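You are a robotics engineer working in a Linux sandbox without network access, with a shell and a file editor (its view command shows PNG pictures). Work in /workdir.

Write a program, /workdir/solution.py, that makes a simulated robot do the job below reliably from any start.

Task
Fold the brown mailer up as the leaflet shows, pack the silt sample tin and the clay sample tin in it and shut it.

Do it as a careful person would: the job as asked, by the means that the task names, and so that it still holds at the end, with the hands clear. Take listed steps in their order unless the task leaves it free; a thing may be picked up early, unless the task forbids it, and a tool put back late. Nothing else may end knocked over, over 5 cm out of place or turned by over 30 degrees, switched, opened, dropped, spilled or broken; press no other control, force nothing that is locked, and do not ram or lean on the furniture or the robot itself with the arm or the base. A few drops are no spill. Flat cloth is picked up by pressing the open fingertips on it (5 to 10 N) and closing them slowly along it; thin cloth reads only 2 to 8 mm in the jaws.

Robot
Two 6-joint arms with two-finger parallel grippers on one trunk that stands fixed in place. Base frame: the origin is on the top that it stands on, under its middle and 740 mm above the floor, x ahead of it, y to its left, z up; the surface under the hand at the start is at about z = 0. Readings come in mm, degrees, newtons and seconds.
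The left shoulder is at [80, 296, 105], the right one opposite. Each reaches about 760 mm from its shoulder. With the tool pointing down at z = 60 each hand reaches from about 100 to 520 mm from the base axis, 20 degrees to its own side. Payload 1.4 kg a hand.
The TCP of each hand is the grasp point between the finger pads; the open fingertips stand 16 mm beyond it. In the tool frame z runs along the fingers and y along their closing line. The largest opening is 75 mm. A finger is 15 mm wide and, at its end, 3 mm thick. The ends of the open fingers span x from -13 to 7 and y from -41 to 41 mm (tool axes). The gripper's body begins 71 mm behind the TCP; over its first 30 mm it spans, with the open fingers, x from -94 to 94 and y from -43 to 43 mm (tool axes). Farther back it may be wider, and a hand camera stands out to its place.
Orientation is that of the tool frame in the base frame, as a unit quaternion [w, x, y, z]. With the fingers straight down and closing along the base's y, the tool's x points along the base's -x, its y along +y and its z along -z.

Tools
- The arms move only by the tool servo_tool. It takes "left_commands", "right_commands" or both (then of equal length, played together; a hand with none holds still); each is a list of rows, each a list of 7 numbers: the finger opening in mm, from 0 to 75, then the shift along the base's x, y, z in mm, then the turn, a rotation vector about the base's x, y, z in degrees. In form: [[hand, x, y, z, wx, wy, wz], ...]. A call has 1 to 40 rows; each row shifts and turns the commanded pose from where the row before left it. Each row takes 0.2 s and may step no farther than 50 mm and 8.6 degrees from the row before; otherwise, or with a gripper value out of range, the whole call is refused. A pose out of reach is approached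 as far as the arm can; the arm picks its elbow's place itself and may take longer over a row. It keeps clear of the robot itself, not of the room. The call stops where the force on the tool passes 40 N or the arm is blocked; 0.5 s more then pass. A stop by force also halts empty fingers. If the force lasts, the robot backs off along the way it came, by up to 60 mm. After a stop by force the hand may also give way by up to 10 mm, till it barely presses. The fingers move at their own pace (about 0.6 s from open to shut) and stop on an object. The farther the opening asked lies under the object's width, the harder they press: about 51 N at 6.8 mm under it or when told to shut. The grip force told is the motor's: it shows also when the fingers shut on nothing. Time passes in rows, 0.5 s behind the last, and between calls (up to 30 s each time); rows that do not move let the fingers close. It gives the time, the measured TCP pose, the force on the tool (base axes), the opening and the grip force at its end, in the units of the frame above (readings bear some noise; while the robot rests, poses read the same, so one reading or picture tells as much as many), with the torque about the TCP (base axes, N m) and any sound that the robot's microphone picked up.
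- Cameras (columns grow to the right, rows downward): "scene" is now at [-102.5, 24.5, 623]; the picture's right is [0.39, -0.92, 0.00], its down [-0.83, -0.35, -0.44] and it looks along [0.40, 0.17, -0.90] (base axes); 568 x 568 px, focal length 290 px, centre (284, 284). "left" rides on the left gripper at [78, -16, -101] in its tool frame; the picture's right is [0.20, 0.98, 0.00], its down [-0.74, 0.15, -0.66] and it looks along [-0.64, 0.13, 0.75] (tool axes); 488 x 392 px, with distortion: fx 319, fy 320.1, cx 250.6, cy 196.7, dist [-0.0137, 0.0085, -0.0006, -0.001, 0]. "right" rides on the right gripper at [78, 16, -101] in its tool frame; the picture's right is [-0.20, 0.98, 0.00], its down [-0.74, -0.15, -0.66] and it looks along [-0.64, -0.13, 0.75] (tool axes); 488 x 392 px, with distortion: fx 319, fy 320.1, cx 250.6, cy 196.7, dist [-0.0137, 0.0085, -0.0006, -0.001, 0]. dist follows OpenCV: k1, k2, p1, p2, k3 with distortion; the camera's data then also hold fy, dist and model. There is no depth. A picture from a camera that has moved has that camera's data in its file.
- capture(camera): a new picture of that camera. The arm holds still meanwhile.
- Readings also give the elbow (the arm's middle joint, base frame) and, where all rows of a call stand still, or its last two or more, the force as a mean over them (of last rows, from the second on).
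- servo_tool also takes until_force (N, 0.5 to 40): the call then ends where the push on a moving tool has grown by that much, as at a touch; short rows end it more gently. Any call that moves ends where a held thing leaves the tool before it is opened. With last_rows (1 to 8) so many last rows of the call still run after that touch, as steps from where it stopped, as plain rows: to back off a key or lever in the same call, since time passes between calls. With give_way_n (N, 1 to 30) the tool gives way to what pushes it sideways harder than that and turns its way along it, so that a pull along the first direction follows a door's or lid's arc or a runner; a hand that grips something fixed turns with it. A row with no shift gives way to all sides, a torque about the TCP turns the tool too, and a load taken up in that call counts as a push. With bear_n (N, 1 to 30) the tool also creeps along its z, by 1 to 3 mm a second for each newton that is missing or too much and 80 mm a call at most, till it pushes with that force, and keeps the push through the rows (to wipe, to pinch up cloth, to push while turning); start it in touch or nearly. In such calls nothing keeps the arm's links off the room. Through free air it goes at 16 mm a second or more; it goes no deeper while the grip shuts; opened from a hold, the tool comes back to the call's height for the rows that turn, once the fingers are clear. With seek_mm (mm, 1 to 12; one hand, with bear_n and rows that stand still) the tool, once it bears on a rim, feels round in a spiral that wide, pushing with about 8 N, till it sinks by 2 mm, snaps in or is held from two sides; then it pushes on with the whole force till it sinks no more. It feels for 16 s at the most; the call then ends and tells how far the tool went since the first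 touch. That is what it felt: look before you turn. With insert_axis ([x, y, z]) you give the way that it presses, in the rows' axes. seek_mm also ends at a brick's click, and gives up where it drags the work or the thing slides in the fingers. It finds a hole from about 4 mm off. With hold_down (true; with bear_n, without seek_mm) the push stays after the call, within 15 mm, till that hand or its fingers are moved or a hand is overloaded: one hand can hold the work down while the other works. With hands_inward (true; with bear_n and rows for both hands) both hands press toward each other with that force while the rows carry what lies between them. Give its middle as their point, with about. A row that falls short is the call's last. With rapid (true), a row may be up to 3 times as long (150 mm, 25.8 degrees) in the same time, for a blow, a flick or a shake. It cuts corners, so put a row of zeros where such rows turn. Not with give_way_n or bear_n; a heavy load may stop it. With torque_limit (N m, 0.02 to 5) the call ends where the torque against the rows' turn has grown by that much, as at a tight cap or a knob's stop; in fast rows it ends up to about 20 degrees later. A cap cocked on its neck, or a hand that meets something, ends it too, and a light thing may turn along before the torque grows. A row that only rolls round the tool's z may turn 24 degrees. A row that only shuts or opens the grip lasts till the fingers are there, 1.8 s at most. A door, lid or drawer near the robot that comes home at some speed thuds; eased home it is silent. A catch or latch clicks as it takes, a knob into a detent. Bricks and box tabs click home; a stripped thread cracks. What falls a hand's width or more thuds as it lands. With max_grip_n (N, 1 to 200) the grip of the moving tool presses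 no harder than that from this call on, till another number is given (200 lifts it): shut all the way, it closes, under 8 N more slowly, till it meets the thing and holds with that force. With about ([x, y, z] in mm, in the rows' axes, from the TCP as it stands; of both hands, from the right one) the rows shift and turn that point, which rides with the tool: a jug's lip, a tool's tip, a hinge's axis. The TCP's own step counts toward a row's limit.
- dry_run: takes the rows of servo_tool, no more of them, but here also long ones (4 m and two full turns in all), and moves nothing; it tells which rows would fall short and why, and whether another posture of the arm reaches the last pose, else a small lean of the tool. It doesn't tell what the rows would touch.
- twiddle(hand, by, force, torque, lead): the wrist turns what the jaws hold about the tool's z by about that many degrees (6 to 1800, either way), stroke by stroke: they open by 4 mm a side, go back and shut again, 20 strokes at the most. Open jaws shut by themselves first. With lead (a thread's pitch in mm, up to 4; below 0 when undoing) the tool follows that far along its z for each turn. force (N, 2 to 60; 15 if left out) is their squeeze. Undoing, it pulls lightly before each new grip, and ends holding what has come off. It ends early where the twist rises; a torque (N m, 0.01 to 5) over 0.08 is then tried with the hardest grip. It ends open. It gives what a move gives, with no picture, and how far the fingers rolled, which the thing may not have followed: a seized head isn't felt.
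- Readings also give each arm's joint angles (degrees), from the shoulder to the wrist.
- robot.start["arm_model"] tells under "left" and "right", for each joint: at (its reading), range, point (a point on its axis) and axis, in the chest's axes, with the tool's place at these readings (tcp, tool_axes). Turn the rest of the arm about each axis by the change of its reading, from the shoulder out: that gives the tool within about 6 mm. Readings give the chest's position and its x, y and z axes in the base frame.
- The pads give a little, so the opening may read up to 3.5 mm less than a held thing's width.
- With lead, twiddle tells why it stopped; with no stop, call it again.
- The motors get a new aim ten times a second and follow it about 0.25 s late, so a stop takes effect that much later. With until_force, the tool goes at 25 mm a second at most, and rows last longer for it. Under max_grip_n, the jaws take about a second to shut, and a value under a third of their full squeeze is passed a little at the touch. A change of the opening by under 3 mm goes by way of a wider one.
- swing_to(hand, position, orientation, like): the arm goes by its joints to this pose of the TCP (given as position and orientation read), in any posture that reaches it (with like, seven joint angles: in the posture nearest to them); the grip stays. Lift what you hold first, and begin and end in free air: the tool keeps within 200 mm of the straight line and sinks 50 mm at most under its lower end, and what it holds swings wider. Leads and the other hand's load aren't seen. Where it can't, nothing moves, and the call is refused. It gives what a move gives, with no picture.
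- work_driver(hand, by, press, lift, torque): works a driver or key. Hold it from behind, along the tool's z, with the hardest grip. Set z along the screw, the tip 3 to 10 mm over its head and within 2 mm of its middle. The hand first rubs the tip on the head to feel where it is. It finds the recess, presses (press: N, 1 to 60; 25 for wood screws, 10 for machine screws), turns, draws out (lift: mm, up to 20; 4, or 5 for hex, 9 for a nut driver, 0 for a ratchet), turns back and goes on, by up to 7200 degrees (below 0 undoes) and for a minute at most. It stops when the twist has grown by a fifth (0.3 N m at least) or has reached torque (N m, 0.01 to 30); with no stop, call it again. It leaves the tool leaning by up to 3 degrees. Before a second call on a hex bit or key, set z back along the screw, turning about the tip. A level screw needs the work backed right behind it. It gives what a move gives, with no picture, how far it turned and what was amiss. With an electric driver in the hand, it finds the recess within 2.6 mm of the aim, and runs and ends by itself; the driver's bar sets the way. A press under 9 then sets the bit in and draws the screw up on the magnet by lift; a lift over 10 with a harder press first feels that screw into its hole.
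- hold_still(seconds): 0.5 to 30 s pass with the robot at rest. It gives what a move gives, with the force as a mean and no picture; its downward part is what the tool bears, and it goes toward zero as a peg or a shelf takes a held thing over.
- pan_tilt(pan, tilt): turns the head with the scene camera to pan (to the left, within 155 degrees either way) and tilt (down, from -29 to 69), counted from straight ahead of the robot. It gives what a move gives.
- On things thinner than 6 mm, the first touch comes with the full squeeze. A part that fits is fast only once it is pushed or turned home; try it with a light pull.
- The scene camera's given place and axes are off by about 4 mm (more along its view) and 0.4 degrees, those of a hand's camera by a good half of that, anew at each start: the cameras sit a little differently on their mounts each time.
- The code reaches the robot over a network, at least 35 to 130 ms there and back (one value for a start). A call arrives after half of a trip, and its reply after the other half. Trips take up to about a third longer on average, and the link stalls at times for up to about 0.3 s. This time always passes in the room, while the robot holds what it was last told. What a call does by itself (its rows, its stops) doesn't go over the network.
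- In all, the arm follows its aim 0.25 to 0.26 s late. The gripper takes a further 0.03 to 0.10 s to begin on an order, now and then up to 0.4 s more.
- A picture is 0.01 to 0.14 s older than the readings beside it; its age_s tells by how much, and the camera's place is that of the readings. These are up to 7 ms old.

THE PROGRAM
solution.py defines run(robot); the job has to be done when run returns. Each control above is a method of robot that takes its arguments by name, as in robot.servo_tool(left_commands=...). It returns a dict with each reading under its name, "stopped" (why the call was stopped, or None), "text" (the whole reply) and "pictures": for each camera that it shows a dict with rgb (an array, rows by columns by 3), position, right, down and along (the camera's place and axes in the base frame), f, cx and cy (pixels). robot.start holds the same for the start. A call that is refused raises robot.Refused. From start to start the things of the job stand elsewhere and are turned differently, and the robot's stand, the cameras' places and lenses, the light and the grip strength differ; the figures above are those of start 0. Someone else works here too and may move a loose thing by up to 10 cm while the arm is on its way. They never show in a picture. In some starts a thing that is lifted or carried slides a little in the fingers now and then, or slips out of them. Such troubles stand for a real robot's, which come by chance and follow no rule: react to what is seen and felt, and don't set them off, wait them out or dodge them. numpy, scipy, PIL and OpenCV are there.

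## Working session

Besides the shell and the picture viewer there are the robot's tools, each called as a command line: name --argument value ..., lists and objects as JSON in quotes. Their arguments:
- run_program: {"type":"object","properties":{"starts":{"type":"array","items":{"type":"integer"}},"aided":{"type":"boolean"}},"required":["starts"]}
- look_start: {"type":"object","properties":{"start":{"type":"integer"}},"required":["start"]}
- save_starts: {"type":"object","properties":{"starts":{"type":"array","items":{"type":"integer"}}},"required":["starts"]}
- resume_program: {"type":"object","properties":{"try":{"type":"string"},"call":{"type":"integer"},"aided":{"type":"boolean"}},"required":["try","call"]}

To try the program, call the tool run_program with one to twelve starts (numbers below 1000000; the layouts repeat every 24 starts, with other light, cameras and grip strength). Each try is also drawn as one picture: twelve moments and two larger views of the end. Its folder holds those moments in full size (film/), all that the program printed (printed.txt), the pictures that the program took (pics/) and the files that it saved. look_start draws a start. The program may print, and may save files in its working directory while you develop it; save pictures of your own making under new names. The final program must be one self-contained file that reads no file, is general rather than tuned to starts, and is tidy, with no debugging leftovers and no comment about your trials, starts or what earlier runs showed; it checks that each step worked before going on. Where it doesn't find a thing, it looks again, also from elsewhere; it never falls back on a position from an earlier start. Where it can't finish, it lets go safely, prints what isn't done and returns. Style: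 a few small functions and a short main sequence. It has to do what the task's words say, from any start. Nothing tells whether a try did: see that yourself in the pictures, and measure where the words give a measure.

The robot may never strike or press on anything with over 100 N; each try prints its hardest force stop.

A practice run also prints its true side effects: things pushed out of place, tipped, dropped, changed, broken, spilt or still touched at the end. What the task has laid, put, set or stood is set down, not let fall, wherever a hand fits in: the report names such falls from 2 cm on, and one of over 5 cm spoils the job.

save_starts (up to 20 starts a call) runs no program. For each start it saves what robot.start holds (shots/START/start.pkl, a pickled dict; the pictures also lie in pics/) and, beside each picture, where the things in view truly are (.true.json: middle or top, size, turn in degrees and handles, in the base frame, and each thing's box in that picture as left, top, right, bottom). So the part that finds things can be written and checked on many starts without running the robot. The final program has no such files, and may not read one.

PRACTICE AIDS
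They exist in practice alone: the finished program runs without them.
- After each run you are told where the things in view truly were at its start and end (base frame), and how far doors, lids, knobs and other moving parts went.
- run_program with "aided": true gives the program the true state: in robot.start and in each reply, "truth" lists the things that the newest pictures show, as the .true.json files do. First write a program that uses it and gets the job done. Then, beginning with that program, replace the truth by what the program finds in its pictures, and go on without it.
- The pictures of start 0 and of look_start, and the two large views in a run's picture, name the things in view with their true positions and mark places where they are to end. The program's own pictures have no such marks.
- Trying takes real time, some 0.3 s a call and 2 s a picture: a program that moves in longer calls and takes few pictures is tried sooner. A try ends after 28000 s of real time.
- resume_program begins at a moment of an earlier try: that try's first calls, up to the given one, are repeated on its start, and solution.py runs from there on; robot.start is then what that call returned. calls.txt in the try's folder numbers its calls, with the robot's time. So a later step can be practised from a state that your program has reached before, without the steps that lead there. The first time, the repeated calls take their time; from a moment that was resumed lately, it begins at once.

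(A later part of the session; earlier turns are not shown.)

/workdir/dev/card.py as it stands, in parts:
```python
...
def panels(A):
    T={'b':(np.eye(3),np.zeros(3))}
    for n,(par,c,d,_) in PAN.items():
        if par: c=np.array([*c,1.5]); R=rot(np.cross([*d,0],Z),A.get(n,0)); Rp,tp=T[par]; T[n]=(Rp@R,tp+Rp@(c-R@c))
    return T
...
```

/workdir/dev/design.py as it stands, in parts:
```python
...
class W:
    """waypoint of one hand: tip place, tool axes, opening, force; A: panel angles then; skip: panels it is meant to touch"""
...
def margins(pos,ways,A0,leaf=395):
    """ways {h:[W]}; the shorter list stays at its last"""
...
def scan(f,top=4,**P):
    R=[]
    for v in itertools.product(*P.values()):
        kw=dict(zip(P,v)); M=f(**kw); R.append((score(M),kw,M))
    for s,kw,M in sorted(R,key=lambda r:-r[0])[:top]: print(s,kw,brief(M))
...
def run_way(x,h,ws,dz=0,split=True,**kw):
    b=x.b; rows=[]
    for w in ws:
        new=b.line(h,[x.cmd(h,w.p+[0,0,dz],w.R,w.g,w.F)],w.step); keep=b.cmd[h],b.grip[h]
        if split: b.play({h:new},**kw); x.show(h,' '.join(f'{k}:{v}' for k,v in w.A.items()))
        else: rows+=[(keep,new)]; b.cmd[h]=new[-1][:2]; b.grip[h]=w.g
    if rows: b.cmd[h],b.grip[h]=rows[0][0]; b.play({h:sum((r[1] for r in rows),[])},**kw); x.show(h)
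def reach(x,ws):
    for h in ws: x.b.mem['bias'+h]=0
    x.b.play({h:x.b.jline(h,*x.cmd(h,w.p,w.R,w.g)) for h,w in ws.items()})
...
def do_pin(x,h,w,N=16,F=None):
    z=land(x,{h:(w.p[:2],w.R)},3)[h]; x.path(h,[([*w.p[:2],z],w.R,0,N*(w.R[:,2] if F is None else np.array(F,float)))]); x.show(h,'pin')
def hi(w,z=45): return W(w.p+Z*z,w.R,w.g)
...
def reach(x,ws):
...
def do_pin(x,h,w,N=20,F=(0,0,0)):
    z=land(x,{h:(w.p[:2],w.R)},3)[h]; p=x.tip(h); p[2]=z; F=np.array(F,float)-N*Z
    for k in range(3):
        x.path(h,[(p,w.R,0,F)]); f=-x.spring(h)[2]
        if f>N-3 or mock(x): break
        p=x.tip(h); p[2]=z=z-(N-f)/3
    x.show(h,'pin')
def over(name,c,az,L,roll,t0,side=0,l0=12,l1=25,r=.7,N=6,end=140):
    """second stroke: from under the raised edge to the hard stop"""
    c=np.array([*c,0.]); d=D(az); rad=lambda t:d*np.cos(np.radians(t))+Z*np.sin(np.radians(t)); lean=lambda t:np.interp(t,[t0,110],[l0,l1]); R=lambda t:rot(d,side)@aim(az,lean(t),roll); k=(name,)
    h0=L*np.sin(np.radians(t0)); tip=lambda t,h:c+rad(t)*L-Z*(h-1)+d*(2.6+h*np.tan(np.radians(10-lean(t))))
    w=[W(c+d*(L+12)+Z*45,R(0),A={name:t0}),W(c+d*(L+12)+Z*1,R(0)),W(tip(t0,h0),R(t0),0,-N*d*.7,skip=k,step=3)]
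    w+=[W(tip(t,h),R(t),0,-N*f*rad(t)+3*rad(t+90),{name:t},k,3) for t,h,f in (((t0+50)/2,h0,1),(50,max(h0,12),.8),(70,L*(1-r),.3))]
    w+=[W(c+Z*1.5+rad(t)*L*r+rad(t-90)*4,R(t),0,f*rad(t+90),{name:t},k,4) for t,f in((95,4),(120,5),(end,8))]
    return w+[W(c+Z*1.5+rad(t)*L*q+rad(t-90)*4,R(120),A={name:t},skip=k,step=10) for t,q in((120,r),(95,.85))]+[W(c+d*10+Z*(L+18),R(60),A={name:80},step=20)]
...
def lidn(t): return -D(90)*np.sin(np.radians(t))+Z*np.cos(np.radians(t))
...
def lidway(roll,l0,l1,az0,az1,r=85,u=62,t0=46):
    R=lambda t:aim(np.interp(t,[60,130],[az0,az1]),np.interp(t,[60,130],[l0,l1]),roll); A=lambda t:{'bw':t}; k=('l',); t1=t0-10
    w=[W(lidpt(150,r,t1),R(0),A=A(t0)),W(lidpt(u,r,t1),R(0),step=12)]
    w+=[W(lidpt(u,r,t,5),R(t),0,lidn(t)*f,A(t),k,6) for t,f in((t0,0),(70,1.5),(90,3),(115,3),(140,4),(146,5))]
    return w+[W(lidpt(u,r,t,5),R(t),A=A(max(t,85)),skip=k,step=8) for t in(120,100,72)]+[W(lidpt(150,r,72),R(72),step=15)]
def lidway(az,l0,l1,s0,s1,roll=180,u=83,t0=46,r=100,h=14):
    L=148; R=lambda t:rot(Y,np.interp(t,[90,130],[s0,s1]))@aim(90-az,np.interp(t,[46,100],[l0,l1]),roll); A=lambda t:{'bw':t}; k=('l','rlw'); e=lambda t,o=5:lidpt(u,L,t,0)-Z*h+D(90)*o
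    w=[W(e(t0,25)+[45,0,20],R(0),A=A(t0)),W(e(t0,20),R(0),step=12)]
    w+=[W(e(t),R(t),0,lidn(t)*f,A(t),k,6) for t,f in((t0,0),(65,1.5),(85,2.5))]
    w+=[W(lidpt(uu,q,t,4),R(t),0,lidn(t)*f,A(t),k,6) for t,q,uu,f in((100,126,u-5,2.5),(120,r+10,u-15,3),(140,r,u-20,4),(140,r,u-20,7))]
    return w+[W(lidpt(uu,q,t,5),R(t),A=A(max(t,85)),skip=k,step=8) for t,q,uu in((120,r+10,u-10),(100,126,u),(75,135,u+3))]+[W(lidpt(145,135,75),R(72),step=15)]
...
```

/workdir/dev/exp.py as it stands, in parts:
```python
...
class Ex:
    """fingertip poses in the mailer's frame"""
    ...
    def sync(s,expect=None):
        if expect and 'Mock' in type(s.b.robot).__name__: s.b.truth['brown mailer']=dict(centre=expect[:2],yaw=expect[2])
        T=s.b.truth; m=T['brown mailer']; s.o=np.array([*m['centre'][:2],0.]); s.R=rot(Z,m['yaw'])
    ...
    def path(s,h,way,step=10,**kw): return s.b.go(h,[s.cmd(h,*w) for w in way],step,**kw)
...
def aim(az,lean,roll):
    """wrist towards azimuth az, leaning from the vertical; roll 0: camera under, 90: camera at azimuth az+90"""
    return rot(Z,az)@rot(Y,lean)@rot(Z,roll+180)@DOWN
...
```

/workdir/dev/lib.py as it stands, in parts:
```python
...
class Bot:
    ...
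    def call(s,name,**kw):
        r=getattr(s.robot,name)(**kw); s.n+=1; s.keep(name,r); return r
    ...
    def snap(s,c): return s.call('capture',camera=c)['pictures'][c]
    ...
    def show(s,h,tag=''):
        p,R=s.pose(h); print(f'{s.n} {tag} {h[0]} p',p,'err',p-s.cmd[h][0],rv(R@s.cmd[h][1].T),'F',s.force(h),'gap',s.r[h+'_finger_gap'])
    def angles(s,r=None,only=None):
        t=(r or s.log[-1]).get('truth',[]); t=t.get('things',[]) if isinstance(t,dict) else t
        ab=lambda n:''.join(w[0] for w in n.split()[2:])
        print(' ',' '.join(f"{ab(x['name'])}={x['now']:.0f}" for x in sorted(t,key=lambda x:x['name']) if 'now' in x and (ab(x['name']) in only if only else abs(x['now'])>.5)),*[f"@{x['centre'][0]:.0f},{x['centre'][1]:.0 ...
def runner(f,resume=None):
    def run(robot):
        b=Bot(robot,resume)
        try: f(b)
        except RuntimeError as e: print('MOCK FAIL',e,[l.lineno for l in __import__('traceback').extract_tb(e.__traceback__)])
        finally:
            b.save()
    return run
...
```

resume_program --try "042_start18" --call 104 --aided true

```text
start 18: the program ran to its end; ended at 221 s after 29 calls; force stops 0; side effects: mailer is still touched; picture: runs/044_start18/film.png
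truly, at the start (base frame, mm): brown mailer middle [149.0, 2.0, 2.0], turned -61.0 degrees; silt sample tin middle [273.0, 283.0, 12.0], turned -64.0 degrees; brown mailer inside top [152.0, 4.0, 3.0], turned -61.0 degrees; clay sample tin middle [274.0, -199.0, 12.0], turned -17.0 degrees; brown mailer tuck flap middle [357.0, 117.0, 2.0], turned to -0.0 degrees (shut 90.0, open 0.0); brown mailer left lid wing middle [244.0, 165.0, 2.0], turned to 0.0 degrees (shut 90.0, open 0.0); brown mailer right inner wall middle [234.0, -153.0, 2.0], turned to 0.0 degrees (shut 90.0, open 0.0); brown mailer lid middle [290.0, 80.0, 2.0], turned to -0.0 degrees (shut 90.0, open 0.0); brown mailer right wall top middle [220.0, -126.0, 2.0], turned to 0.0 degrees (shut 90.0, open 0.0); mailer leaflet middle [522.0, 22.0, 133.0], turned -93.0 degrees; brown mailer right back ear middle [271.0, -54.0, 2.0], turned to 0.0 degrees (shut 90.0, open 0.0); brown mailer right outer wall middle [205.0, -99.0, 2.0], turned to -0.0 degrees (shut 90.0, open 0.0); brown mailer left back ear middle [167.0, 136.0, 2.0], turned to 0.0 degrees (shut 90.0, open 0.0); brown mailer right lid wing middle [338.0, -5.0, 2.0], turned to 0.0 degrees (shut 90.0, open 0.0); brown mailer back wall middle [220.0, 42.0, 2.0], turned to -0.0 degrees (shut 90.0, open 0.0); brown mailer right front ear middle [131.0, -131.0, 2.0], turned to -0.0 degrees (shut 90.0, open 0.0)
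truly, at the end (base frame, mm): brown mailer middle [193.0, 31.0, 2.0], turned -90.0 degrees; silt sample tin middle [273.0, 283.0, 12.0], turned -64.0 degrees; brown mailer inside top [197.0, 31.0, 3.0], turned -90.0 degrees; clay sample tin middle [274.0, -199.0, 12.0], turned -17.0 degrees; brown mailer back wall middle [267.0, 30.0, 21.0], turned to 43.5 degrees (shut 90.0, open 0.0); brown mailer front wall middle [113.0, 31.0, 7.0], turned to 10.6 degrees (shut 90.0, open 0.0); brown mailer left outer wall middle [194.0, 147.0, 2.0], turned to 0.0 degrees (shut 90.0, open 0.0); brown mailer left front ear middle [115.0, 140.0, 6.0], turned to 0.0 degrees (shut 90.0, open 0.0); brown mailer left wall top middle [195.0, 178.0, 2.0], turned to -0.0 degrees (shut 90.0, open 0.0); brown mailer left inner wall middle [195.0, 208.0, 2.0], turned to -0.0 degrees (shut 90.0, open 0.0); brown mailer lid middle [325.0, 30.0, 76.0], turned to 0.5 degrees (shut 90.0, open 0.0); brown mailer right front ear middle [113.0, -77.0, 6.0], turned to 0.0 degrees (shut 90.0, open 0.0); brown mailer right back ear middle [265.0, -78.0, 20.0], turned to 0.1 degrees (shut 90.0, open 0.0); brown mailer right outer wall middle [192.0, -85.0, 2.0], turned to 0.0 degrees (shut 90.0, open 0.0); brown mailer right lid wing middle [318.0, -65.0, 83.0], turned to 27.0 degrees (shut 90.0, open 0.0); brown mailer right wall top middle [192.0, -116.0, 2.0], turned to -0.0 degrees (shut 90.0, open 0.0)
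truly, parts that move: brown mailer tuck flap turns from 90 (shut) to 0 (open) degrees: -0 at the start, -0 to 13.8 on the way, 13.8 at the end; brown mailer left lid wing turns from 90 (shut) to 0 (open) degrees: 0 at the start, 0 to 21.8 on the way, 21.7 at the end; brown mailer right inner wall turns from 90 (shut) to 0 (open) degrees: 0 at the start, 0 to 0 on the way, 0 at the end; brown mailer lid turns from 90 (shut) to 0 (open) degrees: -0 at the start, -0 to 0.9 on the way, 0.5 at the end; brown mailer right wall top turns from 90 (shut) to 0 (open) degrees: 0 at the start, 0 to 0 on the way, -0 at the end; brown mailer right back ear turns from 90 (shut) to 0 (open) degrees: 0 at the start, 0 to 0.1 on the way, 0.1 at the end; brown mailer right outer wall turns from 90 (shut) to 0 (open) degrees: -0 at the start, -0 to -0 on the way, 0 at the end; brown mailer left back ear turns from 90 (shut) to 0 (open) degrees: 0 at the start, 0 to 0.1 on the way, 0.1 at the end
108  l [  7.8 152.2   9.3] F [ 0.1 -0.1 -1.9]  bw=43 fw=0 rfe=0 @195,31,15 -91 t15
  bw=44 llw=22 l=1 rlw=27 @193,31,2 -91 t0
114 land 4.2 l [-38.9  14.4   3.5] F [  3.   -2.7 -12.9]  bw=44 fw=0 lfe=0 rfe=0 @193,31,2 -91 t0
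117 pin l [-43.1  11.9  -1.1] F [  0.   -5.  -20.9]  bw=44 fw=0 lfe=0 rfe=0 @193,31,2 -91 t0
119 land -0.4 r [ -22.5 -117.6   -0.7] F [ 0.1  2.1 -4.9]  bw=44 fw=0 lfe=0 rfe=0 @193,31,2 -91 t0
120  r [ -23.3 -103.4   -0. ] F [-0.5 16.4 -2. ]  bw=44 fw=0 lfe=0 rfe=0 @193,31,2 -91 t0
121 fw:8 r [ -23.3 -102.7    6.8] F [-1.2 16.6  2.3]  bw=44 fw=7 lfe=0 rfe=0 @193,31,2 -91 t0
122 fw:14 r [ -23.3 -102.1   10.5] F [-1.6 16.3  3.8]  bw=44 fw=10 lfe=0 rfe=0 @193,31,2 -91 t0
123 fw:20 r [ -23.2 -100.9   16. ] F [-1.4 16.7  1.9]  bw=44 fw=16 lfe=0 rfe=0 @193,31,2 -91 t0
124 fw:25 r [-23.2 -99.7  19.1] F [-1.4 16.6  2.8]  bw=44 fw=20 lfe=0 rfe=0 @193,31,2 -91 t0
125 fw:30 r [-23.2 -98.4  23. ] F [-1.3 16.5  2.2]  bw=44 fw=24 lfe=0 rfe=0 @193,31,2 -90 t0
126 fw:35 r [-23.1 -96.4  26.8] F [-1.5 16.   1. ]  bw=44 fw=28 lfe=0 rfe=0 @193,31,2 -90 t0
127 fw:40 r [-23.  -94.3  30.7] F [-1.5 15.9 -0.8]  bw=44 fw=34 lfe=0 rfe=0 @193,31,2 -90 t0
128 fw:45 r [-29.2 -57.6  30.6] F [-1.   1.9  3.3]  bw=44 fw=11 lfe=0 rfe=0 @193,31,2 -90 t0
129 fw:50 r [-31.9 -55.   33.3] F [-0.8  1.8  1.2]  bw=44 fw=11 lfe=0 rfe=0 @193,31,2 -90 t0
130 fw:55 r [-32.6 -52.9  34.8] F [-0.5  1.5  2.1]  bw=44 fw=11 lfe=0 rfe=0 @193,31,2 -90 t0
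  bw=44 fw=11 rlw=27 tf=14 @193,31,2 -90 t0
```

```bash
cd /workdir; cat > /tmp/s.py <<'E'
import sys; sys.path.insert(0,'/workdir/dev')
from design import *
def g(u,roll,l0,l1,pin):
    w=over('fw',(u,-54),-90,54.5,roll,11,l0=l0,l1=l1)
    P=[W([-40,15,3],aim(150,25,30)),W([-130,-20,3],aim(180,20,90))][pin]
    return margins((193,31,-90),{'right':w,'left':[P]},{'bw':44,'rlw':27,'llw':22})
scan(g,top=6,u=(-25,25,50),roll=(90,),l0=(5,12),l1=(15,25,35),pin=(0,))
scan(g,top=6,u=(-25,25,50),roll=(90,),l0=(5,12),l1=(15,25,35),pin=(1,))
E
time python3 /tmp/s.py
```

```text
20 {'u': -25, 'roll': 90, 'l0': 5, 'l1': 25, 'pin': 0} jr=(16,11,3) cr=(15,1,'fw',[-27,-7,-10]) cl=(18,0,'b',[6,7,-10]) sr=(20,1)
20 {'u': -25, 'roll': 90, 'l0': 5, 'l1': 35, 'pin': 0} jr=(17,11,3) cr=(15,1,'fw',[-27,-7,-10]) cl=(18,0,'b',[6,7,-10]) sr=(20,1)
13 {'u': -25, 'roll': 90, 'l0': 5, 'l1': 15, 'pin': 0} jr=(15,11,3) cr=(15,1,'fw',[-27,-7,-10]) cl=(18,0,'b',[6,7,-10]) sr=(20,1) sb=(13,8)
7 {'u': -25, 'roll': 90, 'l0': 12, 'l1': 15, 'pin': 0} jr=(16,11,3) cr=(17,1,'fw',[-27,-7,-10]) cl=(18,0,'b',[6,7,-10]) sr=(7,1) sb=(13,8)
7 {'u': -25, 'roll': 90, 'l0': 12, 'l1': 25, 'pin': 0} jr=(16,11,3) cr=(17,1,'fw',[-27,-7,-10]) cl=(18,0,'b',[6,7,-10]) sr=(7,1)
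7 {'u': -25, 'roll': 90, 'l0': 12, 'l1': 35, 'pin': 0} jr=(17,11,3) cr=(17,1,'fw',[-27,-7,-10]) cl=(18,0,'b',[6,7,-10]) sr=(7,1)
2 {'u': -25, 'roll': 90, 'l0': 5, 'l1': 15, 'pin': 1} jr=(15,11,3) cr=(15,1,'fw',[-27,-7,-10]) cl=(1,8,'lfe',[6,-7,-10]) sr=(20,1) sb=(12,8)
2 {'u': -25, 'roll': 90, 'l0': 5, 'l1': 25, 'pin': 1} jr=(16,11,3) cr=(15,1,'fw',[-27,-7,-10]) cl=(1,8,'lfe',[6,-7,-10]) sr=(20,1) sb=(14,2)
2 {'u': -25, 'roll': 90, 'l0': 5, 'l1': 35, 'pin': 1} jr=(17,11,3) cr=(15,1,'fw',[-27,-7,-10]) cl=(1,8,'lfe',[6,-7,-10]) sr=(20,1) sb=(12,8)
2 {'u': -25, 'roll': 90, 'l0': 12, 'l1': 15, 'pin': 1} jr=(16,11,3) cr=(17,1,'fw',[-27,-7,-10]) cl=(1,8,'lfe',[6,-7,-10]) sr=(7,1) sb=(12,8)
2 {'u': -25, 'roll': 90, 'l0': 12, 'l1': 25, 'pin': 1} jr=(16,11,3) cr=(17,1,'fw',[-27,-7,-10]) cl=(1,8,'lfe',[6,-7,-10]) sr=(7,1) sb=(16,0)
2 {'u': -25, 'roll': 90, 'l0': 12, 'l1': 35, 'pin': 1} jr=(17,11,3) cr=(17,1,'fw',[-27,-7,-10]) cl=(1,8,'lfe',[6,-7,-10]) sr=(7,1) sb=(12,8)
real	0m10.940s
user	0m10.057s
sys	0m0.081s
```

```bash
cd /workdir; cat > solution.py <<'E'
import sys; sys.path.insert(0,'/workdir/dev')
from design import *
def main(b):
    x=Ex(b); x.only=['fw','bw']; h='right'
    ws=over('fw',(-25,-54),-90,54.5,90,11,l0=5,l1=30,N=12)
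    x.path(h,[(ws[0].p,ws[0].R)]); run_way(x,h,ws[1:-3]); b.snap('scene')
    for k in range(2): b.call('hold_still',seconds=30); x.show(h)
    run_way(x,h,ws[-3:]); b.snap('scene'); b.angles()
run=runner(main,('044_start18',133))
E
python3 dev/mock.py 044_start18 133
```

```text
  MOCK call 134 {'both': (7.6, 0)} 
mock time 19 calls 149
```

resume_program --try "044_start18" --call 133 --aided true

```text
start 18: the program ran to its end; ended at 302 s after 16 calls; force stops 0; side effects: mailer is still touched; picture: runs/045_start18/film.png
truly, at the start (base frame, mm): brown mailer middle [149.0, 2.0, 2.0], turned -61.0 degrees; silt sample tin middle [273.0, 283.0, 12.0], turned -64.0 degrees; brown mailer inside top [152.0, 4.0, 3.0], turned -61.0 degrees; clay sample tin middle [274.0, -199.0, 12.0], turned -17.0 degrees; brown mailer tuck flap middle [357.0, 117.0, 2.0], turned to -0.0 degrees (shut 90.0, open 0.0); brown mailer left lid wing middle [244.0, 165.0, 2.0], turned to 0.0 degrees (shut 90.0, open 0.0); brown mailer right inner wall middle [234.0, -153.0, 2.0], turned to 0.0 degrees (shut 90.0, open 0.0); brown mailer lid middle [290.0, 80.0, 2.0], turned to -0.0 degrees (shut 90.0, open 0.0); brown mailer right wall top middle [220.0, -126.0, 2.0], turned to 0.0 degrees (shut 90.0, open 0.0); mailer leaflet middle [522.0, 22.0, 133.0], turned -93.0 degrees; brown mailer right back ear middle [271.0, -54.0, 2.0], turned to 0.0 degrees (shut 90.0, open 0.0); brown mailer right outer wall middle [205.0, -99.0, 2.0], turned to -0.0 degrees (shut 90.0, open 0.0); brown mailer left back ear middle [167.0, 136.0, 2.0], turned to 0.0 degrees (shut 90.0, open 0.0); brown mailer right lid wing middle [338.0, -5.0, 2.0], turned to 0.0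 degrees (shut 90.0, open 0.0); brown mailer back wall middle [220.0, 42.0, 2.0], turned to -0.0 degrees (shut 90.0, open 0.0); brown mailer right front ear middle [131.0, -131.0, 2.0], turned to -0.0 degrees (shut 90.0, open 0.0)
truly, at the end (base frame, mm): brown mailer middle [193.0, 30.0, 2.0], turned -90.0 degrees; silt sample tin middle [273.0, 283.0, 12.0], turned -64.0 degrees; brown mailer inside top [197.0, 30.0, 3.0], turned -90.0 degrees; clay sample tin middle [274.0, -199.0, 12.0], turned -17.0 degrees; brown mailer front wall middle [134.0, 31.0, 28.0], turned to 78.8 degrees (shut 90.0, open 0.0); brown mailer back wall middle [268.0, 30.0, 21.0], turned to 43.5 degrees (shut 90.0, open 0.0); brown mailer left outer wall middle [194.0, 146.0, 2.0], turned to 0.1 degrees (shut 90.0, open 0.0); brown mailer left back ear middle [267.0, 138.0, 20.0], turned to 0.1 degrees (shut 90.0, open 0.0); brown mailer left front ear middle [135.0, 139.0, 27.0], turned to 0.0 degrees (shut 90.0, open 0.0); brown mailer left wall top middle [194.0, 177.0, 2.0], turned to -0.0 degrees (shut 90.0, open 0.0); brown mailer left inner wall middle [195.0, 207.0, 2.0], turned to -0.0 degrees (shut 90.0, open 0.0); brown mailer lid middle [325.0, 29.0, 76.0], turned to 0.4 degrees (shut 90.0, open 0.0); brown mailer left lid wing middle [321.0, 125.0, 82.0], turned to 21.7 degrees (shut 90.0, open 0.0); brown mailer right front ear middle [134.0, -78.0, 27.0], turned to 0.0 degrees (shut 90.0, open 0.0); brown mailer right back ear middle [266.0, -79.0, 20.0], turned to 0.1 degrees (shut 90.0, open 0.0); brown mailer right outer wall middle [193.0, -86.0, 2.0], turned to 0.0 degrees (shut 90.0, open 0.0)
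truly, parts that move: brown mailer tuck flap turns from 90 (shut) to 0 (open) degrees: -0 at the start, -0 to 13.8 on the way, 13.8 at the end; brown mailer left lid wing turns from 90 (shut) to 0 (open) degrees: 0 at the start, 0 to 21.8 on the way, 21.7 at the end; brown mailer right inner wall turns from 90 (shut) to 0 (open) degrees: 0 at the start, 0 to 0 on the way, 0 at the end; brown mailer lid turns from 90 (shut) to 0 (open) degrees: -0 at the start, -0 to 0.9 on the way, 0.4 at the end; brown mailer right wall top turns from 90 (shut) to 0 (open) degrees: 0 at the start, -0.1 to 0 on the way, -0.1 at the end; brown mailer right back ear turns from 90 (shut) to 0 (open) degrees: 0 at the start, 0 to 0.1 on the way, 0.1 at the end; brown mailer right outer wall turns from 90 (shut) to 0 (open) degrees: -0 at the start, -0 to -0 on the way, 0 at the end; brown mailer left back ear turns from 90 (shut) to 0 (open) degrees: 0 at the start, 0 to 0.1 on the way, 0.1 at the end
135  r [ -25.4 -122.1    2.4] F [-0.5  2.4 -1.9]  bw=44 fw=11 @193,31,2 -90 t0
136  r [ -23.8 -104.9    0.6] F [-0.7  7.2  3.3]  bw=44 fw=11 @193,31,2 -90 t0
137 fw:30.5 r [ -23.9 -100.2   13.8] F [-1.5 10.8  7.7]  bw=44 fw=25 @193,31,2 -90 t0
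138 fw:50 r [-23.6 -94.4  24.3] F [-2.   9.1  6.4]  bw=44 fw=38 @193,31,2 -90 t0
139 fw:70 r [-23.8 -89.5  28.9] F [-1.6 10.9  3.8]  bw=44 fw=44 @193,31,2 -90 t0
140 fw:95 r [-23.1 -67.9  36.5] F [-1.4 11.2 -0.9]  bw=44 fw=70 @193,31,2 -90 t0
141 fw:120 r [-24.5 -50.3  30.3] F [-1.7 10.   0.8]  bw=44 fw=94 @193,31,2 -90 t0
142 fw:140 r [-24.5 -37.8  21.8] F [-1.4  8.9 -0.6]  bw=44 fw=126 @193,31,2 -90 t0
144  r [-24.1 -35.7  20.6] F [-1.6  6.7  2.6]  bw=44 fw=132 @193,30,2 -90 t0
145  r [-24.1 -35.4  20.4] F [-1.4  6.2  3.2]  bw=44 fw=133 @194,30,2 -90 t0
146 fw:120 r [-23.9 -46.2  28.9] F [-1.5  1.6  8.1]  bw=44 fw=106 @193,30,2 -90 t0
147 fw:95 r [-23.5 -58.2  41.8] F [-1.4 -0.1  8.2]  bw=44 fw=87 @193,30,2 -90 t0
148 fw:80 r [-25.4 -66.1  68.5] F [-1.3  0.2  6.6]  bw=44 fw=79 @193,30,2 -90 t0
  bw=44 fw=79 rlw=27 tf=14 @193,30,2 -90 t0
```

```bash
cd /workdir; cat >> dev/design.py <<'E'
def earway(name,roll,az,l0,l1,r=33,z=30,wall=80,end=140,F=3):
    """sweeps an ear inwards with the tip on its outer face"""
    su=1 if name[0]=='r' else -1; sv=1 if name[1]=='b' else -1; wn='bw' if sv>0 else 'fw'
    def at(t,q=r,o=4.5):
        R,p=card.panels({wn:wall,name:t})[name]; return R@[su*(85+q),sv*(54+z),1.5-o]+p,R@Z
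    R=lambda t:aim(np.interp(t,[0,140],az),np.interp(t,[0,140],[l0,l1]),np.interp(t,[0,140],roll)); k=(name,)
    w=[W(at(0,o=20)[0]+Z*45,R(0)),W(at(0,o=16)[0],R(0),step=12)]
    return w+[W(at(t)[0],R(t),0,at(t)[1]*F*(1+(t>=end)),{name:t},k,5) for t in (0,25,50,75,100,120,end)]+[W(at(t)[0],R(t),A={name:max(t,80)},skip=k,step=8) for t in(110,70)]+[W(at(70,o=8)[0]+Z*50,R(70),step=15)]
E
cat > /tmp/s.py <<'E'
import sys; sys.path.insert(0,'/workdir/dev')
from design import *
A={'bw':44,'rlw':27,'llw':22,'fw':79,'tf':14}
def g(az,l0,l1,s0,s1):
    return margins((193,30,-90),{'right':lidway(az,l0,l1,s0,s1,u=76,t0=44),'left':[W([-155,10,3],aim(180,20,90))]},A,425)
scan(g,top=3,az=(5,20),l0=(3,),l1=(5,15),s0=(25,35),s1=(18,30))
E
time python3 /tmp/s.py
```

```text
-5 {'az': 5, 'l0': 3, 'l1': 5, 's0': 25, 's1': 18} jr=(17,0,3) cr=(6,4,'tf',[6,7,-10]) leaf=(-5,0) cl=(20,0,'liw',[0,7,-10])
-5 {'az': 5, 'l0': 3, 'l1': 5, 's0': 25, 's1': 30} jr=(17,0,3) cr=(6,4,'tf',[6,7,-10]) leaf=(-5,0) cl=(20,0,'liw',[0,7,-10])
-5 {'az': 5, 'l0': 3, 'l1': 15, 's0': 25, 's1': 18} jr=(14,12,3) cr=(7,3,'tf',[6,7,-10]) leaf=(-5,0) cl=(20,0,'liw',[0,7,-10])
real	0m5.179s
user	0m4.671s
sys	0m0.153s
```

```bash
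cd /workdir; cat > /tmp/s.py <<'E'
import sys; sys.path.insert(0,'/workdir/dev')
from design import *
A={'bw':44,'rlw':27,'llw':22,'fw':79,'tf':14}
def f(az,lean,roll):
    w=[W([0,-20,10],aim(az,lean,roll)),W([0,-50,10],aim(az,lean,roll),skip=('fw',))]
    a=margins((193,30,-90),{'left':w},A); b=margins((160,0,-90),{'left':w},A)
    return {k:min(a[k],b[k]) for k in a}
scan(f,top=2,az=(120,150,180),lean=(15,25),roll=range(-180,180,30))
A={'bw':82,'rlw':27,'llw':22,'fw':79,'tf':14}
import itertools
for name,h in (('rfe','right'),('rbe','right')):
  for x0 in (170,220):
    def g(a0,a1,l0,l1,c0,c1):
        w=earway(name,(c0-a0,c1-a1),(a0,a1),l0,l1)
        return margins((x0,0,-90),{h:w[1:9:2]+w[8:9]},A)
    sv=1 if name[1]=='b' else -1
    print(name,x0); scan(g,top=2,a0=(0,sv*45),a1=(0,-sv*45),l0=(10,),l1=(20,35),c0=(-90,0,90),c1=(-90,0,90))
E
time python3 /tmp/s.py
```

```text
56 {'az': 150, 'lean': 15, 'roll': 60} 
52 {'az': 150, 'lean': 15, 'roll': 30} 
rfe 170
18 {'a0': -45, 'a1': 0, 'l0': 10, 'l1': 20, 'c0': 90, 'c1': 0} cr=(9,0,'rfe',[6,-7,-10])
18 {'a0': -45, 'a1': 0, 'l0': 10, 'l1': 35, 'c0': 90, 'c1': 0} cr=(9,0,'rfe',[6,-7,-10])
rfe 220
18 {'a0': -45, 'a1': 0, 'l0': 10, 'l1': 20, 'c0': 90, 'c1': 0} jr=(21,0,5) cr=(9,0,'rfe',[6,-7,-10])
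18 {'a0': -45, 'a1': 0, 'l0': 10, 'l1': 35, 'c0': 90, 'c1': 0} jr=(21,0,5) cr=(9,0,'rfe',[6,-7,-10])
rbe 170
-2 {'a0': 0, 'a1': -45, 'l0': 10, 'l1': 35, 'c0': -90, 'c1': 90} jr=(13,4,5) cr=(-1,1,'l',[-60,43,-85]) arm=(20,1,'right','rlw')
-2 {'a0': 45, 'a1': 0, 'l0': 10, 'l1': 35, 'c0': -90, 'c1': -90} cr=(-1,4,'rlw',[-30,16,-34]) arm=(12,4,'right','rlw')
rbe 220
-2 {'a0': 0, 'a1': -45, 'l0': 10, 'l1': 35, 'c0': -90, 'c1': 90} jr=(-1,4,5) cr=(-1,1,'l',[-60,43,-85]) arm=(20,2,'right','tf')
-2 {'a0': 45, 'a1': 0, 'l0': 10, 'l1': 35, 'c0': -90, 'c1': -90} cr=(-1,4,'rlw',[-30,16,-34]) leaf=(10,0) arm=(12,4,'right','rlw')
real	0m21.137s
user	0m20.604s
sys	0m0.043s
```

```bash
cd /workdir; cat > /tmp/s.py <<'E'
import sys; sys.path.insert(0,'/workdir/dev')
from design import *
A={'bw':82,'rlw':27,'llw':22,'fw':79,'tf':14}
x0=int(sys.argv[1])
for i,t in ((1,-1),(4,50),(6,100),(8,140)):
    def g(a,l,c):
        w=earway('rbe',(c-a,c-a),(a,a),l,l,wall=82)[i]
        return margins((x0,0,-90),{'right':[w]},A)
    print(x0,t); scan(g,top=4,a=(-60,-30,0,30),l=(15,30,45),c=range(-180,180,30))
E
(python3 /tmp/s.py 170 >/tmp/a & python3 /tmp/s.py 220 >/tmp/b; wait; cat /tmp/a /tmp/b) | sed "s/'//g"
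```

```text
170 -1
28 {a: 30, l: 30, c: -60} cr=(14,0,rbe,[6,7,-10])
28 {a: 30, l: 30, c: -30} cr=(14,0,rbe,[6,7,-10])
27 {a: 30, l: 30, c: -120} cr=(15,0,rbe,[6,-7,-10])
24 {a: 30, l: 30, c: -90} cr=(16,0,rbe,[6,7,-10]) leaf=(24,0)
170 50
42 {a: 30, l: 45, c: -150} cr=(21,0,table,[-94,-43,-62])
36.0 {a: 0, l: 45, c: -120} jr=(24,0,2) cr=(18,0,rlw,[7,43,-62])
34 {a: -60, l: 30, c: 60} cr=(17,0,rfe,[-77,34,-62])
34 {a: 0, l: 45, c: -90} cr=(17,0,rlw,[-10,43,-62])
170 100
50 {a: -60, l: 15, c: 60} 
48 {a: -60, l: 30, c: 30} cr=(24,0,fw,[-52,43,-62])
44 {a: -30, l: 15, c: 60} cr=(22,0,rlw,[45,12,-108])
38 {a: -60, l: 15, c: 30} cr=(19,0,rlw,[7,-43,-62])
170 140
46 {a: -60, l: 30, c: 30} cr=(23,0,fw,[-69,43,-62])
40.5 {a: -30, l: 30, c: 60} cr=(24,0,rlw,[45,12,-108])
40 {a: -60, l: 30, c: 0} cr=(20,0,rlw,[7,-43,-62])
36 {a: -60, l: 45, c: 0} cr=(18,0,rfe,[7,43,-74])
220 -1
22 {a: 0, l: 30, c: -90} cr=(11,0,rbe,[6,7,-10])
20 {a: 0, l: 30, c: -120} cr=(10,0,rbe,[6,-7,-10])
20 {a: 0, l: 45, c: -180} jr=(20,0,5) cr=(10,0,rbe,[0,-7,-10])
20 {a: 0, l: 45, c: -60} cr=(10,0,rbe,[6,7,-10])
220 50
36 {a: 0, l: 45, c: -120} cr=(18,0,rlw,[7,43,-62])
34 {a: -60, l: 30, c: 60} cr=(17,0,rfe,[-77,34,-62])
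34 {a: 0, l: 45, c: -90} cr=(17,0,rlw,[-10,43,-62])
31.5 {a: -60, l: 45, c: 0} jr=(21,0,2) cr=(23,0,rfe,[-18,43,-62])
220 100
48 {a: -60, l: 30, c: 30} cr=(24,0,fw,[-52,43,-62])
46.5 {a: -60, l: 15, c: 60} 
39.0 {a: -30, l: 15, c: 60} cr=(22,0,rlw,[45,12,-108])
39.0 {a: -30, l: 30, c: 60} 
220 140
46 {a: -60, l: 30, c: 30} cr=(23,0,fw,[-69,43,-62])
40.5 {a: -30, l: 30, c: 60} cr=(24,0,rlw,[45,12,-108])
40 {a: -60, l: 30, c: 0} cr=(20,0,rlw,[7,-43,-62])
40 {a: -60, l: 45, c: -30} cr=(20,0,rfe,[86,18,-110])
```

```bash
cd /workdir; cat > solution.py <<'E'
import sys; sys.path.insert(0,'/workdir/dev')
from design import *
def main(b):
    x=Ex(b); x.only=['fw','bw','l','rfe','rbe']; h='right'
    reach(x,{h:W([150,-20,80],aim(0,20,-90))})
    R=aim(150,15,60); x.path('left',[([-40,10,12],aim(150,25,30)),([-15,-20,12],R),([-15,-48-33,12],R)],10); x.path('left',[([-15,-45,12],R),([-25,-45,70],R)],15); b.snap('scene'); x.sync([160,30,-90]); b.angles()
    pin=W([-155,10,3],aim(180,20,90)); ws=lidway(5,3,5,25,18,u=76,t0=44)
    reach(x,{h:ws[0],'left':hi(pin)}); do_pin(x,'left',pin,22,(0,2,0)); x.sync()
    run_way(x,h,ws[1:-4]); w=ws[-5]; x.path(h,[(w.p,w.R,0,lidn(140)*11)]); x.show(h); b.snap('scene')
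    for k in range(2): b.call('hold_still',seconds=30); x.show(h)
    run_way(x,h,ws[-4:]); b.snap('scene'); b.angles()
run=runner(main,('045_start18',149))
E
python3 dev/mock.py 045_start18 149
```

```text
 
mock time 42 calls 176
```

resume_program --try "045_start18" --call 149 --aided true

```text
start 18: the program ran to its end; ended at 406 s after 28 calls; force stops 0; side effects: mailer left inner is still touched; picture: runs/046_start18/film.png
truly, at the start (base frame, mm): brown mailer middle [149.0, 2.0, 2.0], turned -61.0 degrees; silt sample tin middle [273.0, 283.0, 12.0], turned -64.0 degrees; brown mailer inside top [152.0, 4.0, 3.0], turned -61.0 degrees; clay sample tin middle [274.0, -199.0, 12.0], turned -17.0 degrees; brown mailer tuck flap middle [357.0, 117.0, 2.0], turned to -0.0 degrees (shut 90.0, open 0.0); brown mailer left lid wing middle [244.0, 165.0, 2.0], turned to 0.0 degrees (shut 90.0, open 0.0); brown mailer right inner wall middle [234.0, -153.0, 2.0], turned to 0.0 degrees (shut 90.0, open 0.0); brown mailer lid middle [290.0, 80.0, 2.0], turned to -0.0 degrees (shut 90.0, open 0.0); brown mailer right wall top middle [220.0, -126.0, 2.0], turned to 0.0 degrees (shut 90.0, open 0.0); mailer leaflet middle [522.0, 22.0, 133.0], turned -93.0 degrees; brown mailer right back ear middle [271.0, -54.0, 2.0], turned to 0.0 degrees (shut 90.0, open 0.0); brown mailer right outer wall middle [205.0, -99.0, 2.0], turned to -0.0 degrees (shut 90.0, open 0.0); brown mailer left back ear middle [167.0, 136.0, 2.0], turned to 0.0 degrees (shut 90.0, open 0.0); brown mailer right lid wing middle [338.0, -5.0, 2.0], turned to 0.0 degrees (shut 90.0, open 0.0); brown mailer back wall middle [220.0, 42.0, 2.0], turned to -0.0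 degrees (shut 90.0, open 0.0); brown mailer right front ear middle [131.0, -131.0, 2.0], turned to -0.0 degrees (shut 90.0, open 0.0)
truly, at the end (base frame, mm): brown mailer middle [162.0, 30.0, 2.0], turned -87.0 degrees; brown mailer inside top [166.0, 30.0, 3.0], turned -87.0 degrees; clay sample tin middle [274.0, -199.0, 12.0], turned -17.0 degrees; brown mailer left inner wall middle [153.0, 207.0, 1.0], turned to 1.0 degrees (shut 90.0, open 0.0); brown mailer left wall top middle [154.0, 176.0, 1.0], turned to -0.8 degrees (shut 90.0, open 0.0); brown mailer left outer wall middle [156.0, 146.0, 2.0], turned to -0.0 degrees (shut 90.0, open 0.0); brown mailer left back ear middle [214.0, 141.0, 27.0], turned to -1.2 degrees (shut 90.0, open 0.0); brown mailer right lid wing middle [224.0, -62.0, 110.0], turned to 26.8 degrees (shut 90.0, open 0.0); brown mailer left front ear middle [95.0, 135.0, 27.0], turned to 0.0 degrees (shut 90.0, open 0.0); brown mailer left lid wing middle [215.0, 128.0, 110.0], turned to 21.6 degrees (shut 90.0, open 0.0); brown mailer right back ear middle [225.0, -76.0, 27.0], turned to -1.2 degrees (shut 90.0, open 0.0); brown mailer lid middle [228.0, 33.0, 108.0], turned to 1.5 degrees (shut 90.0, open 0.0); brown mailer tuck flap middle [229.0, 33.0, 184.0], turned to 13.8 degrees (shut 90.0, open 0.0); brown mailer right wall top middle [169.0, -117.0, 2.0], turned to -0.0 degrees (shut 90.0, open 0.0); brown mailer back wall middle [219.0, 33.0, 29.0], turned to 82.9 degrees (shut 90.0, open 0.0); brown mailer right inner wall middle [171.0, -147.0, 2.0], turned to 0.0 degrees (shut 90.0, open 0.0)
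truly, parts that move: brown mailer tuck flap turns from 90 (shut) to 0 (open) degrees: -0 at the start, -0 to 13.8 on the way, 13.8 at the end; brown mailer left lid wing turns from 90 (shut) to 0 (open) degrees: 0 at the start, 0 to 21.7 on the way, 21.6 at the end; brown mailer right inner wall turns from 90 (shut) to 0 (open) degrees: 0 at the start, 0 to 0 on the way, 0 at the end; brown mailer lid turns from 90 (shut) to 0 (open) degrees: -0 at the start, -0 to 14 on the way, 1.5 at the end; brown mailer right wall top turns from 90 (shut) to 0 (open) degrees: 0 at the start, -0.1 to 0 on the way, -0 at the end; brown mailer right back ear turns from 90 (shut) to 0 (open) degrees: 0 at the start, -7.3 to 0.1 on the way, -1.2 at the end; brown mailer right outer wall turns from 90 (shut) to 0 (open) degrees: -0 at the start, -0.1 to -0 on the way, 0 at the end; brown mailer left back ear turns from 90 (shut) to 0 (open) degrees: 0 at the start, -9.2 to 0.1 on the way, -1.2 at the end
  bw=42 fw=74 rlw=27 @163,31,2 -87 t0
157 land 3.2 l [-154.8    9.3    2. ] F [  7.7  -3.7 -18.9]  bw=42 fw=74 l=0 rbe=0 @163,30,2 -87 t0
160 pin l [-156.8   10.6    0.1] F [  0.7   2.2 -21.8]  bw=42 fw=74 l=0 rbe=0 @163,30,2 -87 t0
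161  r [ 78.2 176.1  89.9] F [ 1.2 -1.  -3.5]  bw=42 fw=74 l=0 rbe=0 @163,30,2 -87 t0
162 bw:44 r [ 77.4 164.   87.5] F [ 2.8 -1.2 -0.3]  bw=44 fw=74 l=0 rbe=0 @163,30,2 -87 t0
163 bw:65 r [ 78.6 116.7 119. ] F [ 2.6 -1.4  0.6]  bw=64 fw=74 l=2 rbe=0 @163,30,3 -87 t1
164 bw:85 r [ 78.5  66.7 133.9] F [ 0.6 -2.5 -2.8]  bw=84 l=4 rbe=0 rfe=0 @163,30,4 -87 t2
165 bw:100 r [ 75.8  29.1 124.3] F [ 0.9 -1.5 -2. ]  bw=102 l=5 rbe=0 rfe=0 @163,30,3 -87 t1
166 bw:120 r [74.8 -8.3 94.9] F [-1.3 -1.  -2. ]  bw=126 l=5 rbe=0 rfe=0 @163,30,4 -87 t2
167 bw:140 r [ 64.4 -28.   65.2] F [ 2.6 -0.1  0.2]  bw=138 fw=74 l=14 rbe=-3 rfe=0 @163,30,2 -87 t0
168 bw:140 r [ 64.4 -29.6  64.5] F [ 4.1 -0.6  2.3]  bw=139 fw=74 l=13 rbe=-6 rfe=0 @163,30,2 -87 t0
169  r [ 65.4 -31.6  63.6] F [ 4.8 -1.9  1.1]  bw=140 fw=74 l=13 rbe=-7 rfe=0 @163,30,2 -87 t0
171  r [ 65.5 -32.   63.5] F [ 5.2 -1.6  1.9]  fw=74 l=12 rfe=0 @162,30,2 -87 t0
172  r [ 65.6 -32.4  63.7] F [ 5.  -1.5  1.3]  fw=74 l=12 rfe=0 @162,30,2 -87 t0
173 bw:120 r [67.   1.9 97.3] F [4.3 0.4 2.5]  bw=120 l=4 rfe=0 @162,30,2 -87 t0
174 bw:100 r [ 78.   35.6 122.9] F [ 4.4 -0.2  3.2]  bw=100 l=3 rfe=0 @162,30,2 -87 t0
175 bw:85 r [ 81.1  92.6 129.4] F [ 1.  -1.2 -2.3]  bw=83 l=2 @162,30,2 -87 t0
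176  r [146.   91.  129.6] F [ 2.1 -0.9 -0.3]  bw=83 l=2 @162,30,2 -87 t0
  bw=83 lbe=-1 liw=1 llw=22 lwt=-1 l=2 rbe=-1 rlw=27 tf=14 @162,30,2 -87 t0
```

```bash
cd /workdir; cat > dev/hist.py <<'E'
import sys,glob,pickle
d=glob.glob(f'/workdir/runs/{sys.argv[1]}_*')[0]; keys=sys.argv[2].split(','); lo,hi=map(int,sys.argv[3].split(':')) if len(sys.argv)>3 else (0,9999)
for e in pickle.load(open(d+'/log.pkl','rb')):
    if lo<=e['n']<=hi:
        A={''.join(w[0] for w in t['name'].split()[2:]):t['now'] for t in e.get('truth',[]) if 'now' in t}
        print(e['n'],e.get('clock',''),*[f'{k}={A[k]:.0f}' for k in keys if k in A],end=' | ')
print()
E
python3 dev/hist.py 046 fw,bw 149:158
```

```text
149 301.5 fw=79 bw=44 | 150 306.6 fw=79 bw=44 | 151 309.9 fw=75 bw=42 | 152 311.9 fw=74 bw=42 | 153  fw=74 bw=42 | 154 313.9 fw=74 bw=42 | 155 316.4 fw=74 bw=42 | 156 317.6 fw=74 bw=42 | 157 319.0 fw=74 bw=42 | 158 320.2 fw=74 bw=42 | 
```

```bash
cd /workdir; cat >> dev/design.py <<'E'
def earpt(name,t,wall,q=33,z=28,o=4.5):
    su=1 if name[0]=='r' else -1; sv=1 if name[1]=='b' else -1
    R,p=card.panels({'bw' if sv>0 else 'fw':wall,name:t})[name]; return R@[su*(85+q),sv*(54+z),1.5-o]+p,R@Z
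def ear(name,ts,O0,O1,wall=80,F=(2,3),q=33,z=28,res=None,out=(0,0,50)):
    """O: (lean azimuth, lean, camera azimuth) at the first and last angle"""
    def R(t):
        a,l,c=(np.interp(t,[ts[0],ts[-1]],[i,j]) for i,j in zip(O0,O1)); return aim(a,l,c-a)
    at=lambda t,o=4.5:earpt(name,t,wall,q,z,o); k=(name,); t0=ts[0]; res=res or ts[-1]*.55
    w=[W(at(t0,18)[0]+out,R(t0),A={name:t0}),W(at(t0,14)[0],R(t0),step=12)]
    w+=[W(at(t)[0],R(t),0,at(t)[1]*F[t>=ts[-1]],{name:t},k,5) for t in ts]
    return w+[W(at(t)[0],R(ts[-1]),A={name:max(t,res)},skip=k,step=8) for t in((ts[-1]+res)/2,res-12)]+[W(at(res-12)[0]+out,R(ts[-1]),step=15)]
E
cat > /tmp/s.py <<'E'
import sys; sys.path.insert(0,'/workdir/dev')
from design import *
A={'bw':82,'rlw':27,'llw':22,'fw':76,'tf':14}; pos=(162,30,-87)
def g(a,l,c): return margins(pos,{'right':ear('rfe',(0,50,100,140),(a,l,c),(a,l,c),76)[:6]},A)
scan(g,top=3,a=(-45,0),l=(10,25),c=(-60,0,45,90))
A['rfe']=80
def g(a,l,c): return margins(pos,{'right':ear('rbe',(0,45,90),(a,l,c),(a-20,l,c),82,out=(30,0,30))},A)
scan(g,top=3,a=(0,20),l=(35,50),c=(-120,-90))
def g(a,l,c): return margins(pos,{'right':ear('rbe',(45,90,140),(a,l,c),(a,l,c),82,out=(30,-10,30))},A)
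scan(g,top=3,a=(-60,-40),l=(20,35),c=(30,60))
E
python3 /tmp/s.py | sed "s/'//g"
```

```text
10 {a: -45, l: 25, c: -60} cr=(5,1,rfe,[-20,7,-10])
10 {a: 0, l: 25, c: 45} cr=(5,1,rfe,[6,-7,-10])
6 {a: -45, l: 10, c: 0} cr=(3,1,rfe,[-14,-7,-10]) sr=(24,1)
12 {a: 0, l: 50, c: -120} jr=(10,4,2) cr=(6,1,rbe,[6,-7,-10])
8 {a: 0, l: 50, c: -90} jr=(14,5,2) cr=(4,4,rlw,[-52,43,-62])
5 {a: 20, l: 50, c: -90} cr=(4,4,rlw,[-27,43,-62]) leaf=(5,1)
14 {a: -40, l: 35, c: 30} jr=(23,1,2) cr=(7,1,rbe,[-14,7,-10])
10 {a: -60, l: 20, c: 60} cr=(5,1,rbe,[-7,-7,-10])
8 {a: -60, l: 35, c: 30} cr=(4,1,rbe,[-7,7,-10])
```

```bash
cd /workdir; cat > solution.py <<'E'
import sys; sys.path.insert(0,'/workdir/dev')
from design import *
def main(b):
    x=Ex(b); x.only=['fw','bw','rfe','rbe']; h='right'
    for ws in (ear('rfe',(0,25,50,75,100,120,140),(0,25,45),(0,25,45),74,res=78),ear('rbe',(0,30,60,90),(0,45,-110),(-15,45,-110),82,out=(30,0,30)),ear('rbe',(45,70,95,120,140),(-45,30,40),(-45,30,40),82,res=78,out=(30,-10,30))):
        reach(x,{h:ws[0]}); run_way(x,h,ws[1:-3]); b.call('hold_still',seconds=10); x.show(h); run_way(x,h,ws[-3:],0,False)
    b.snap('scene'); b.angles()
run=runner(main,('046_start18',177))
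E
python3 dev/mock.py 046_start18 177
```

```text
 
mock time 47 calls 206
```

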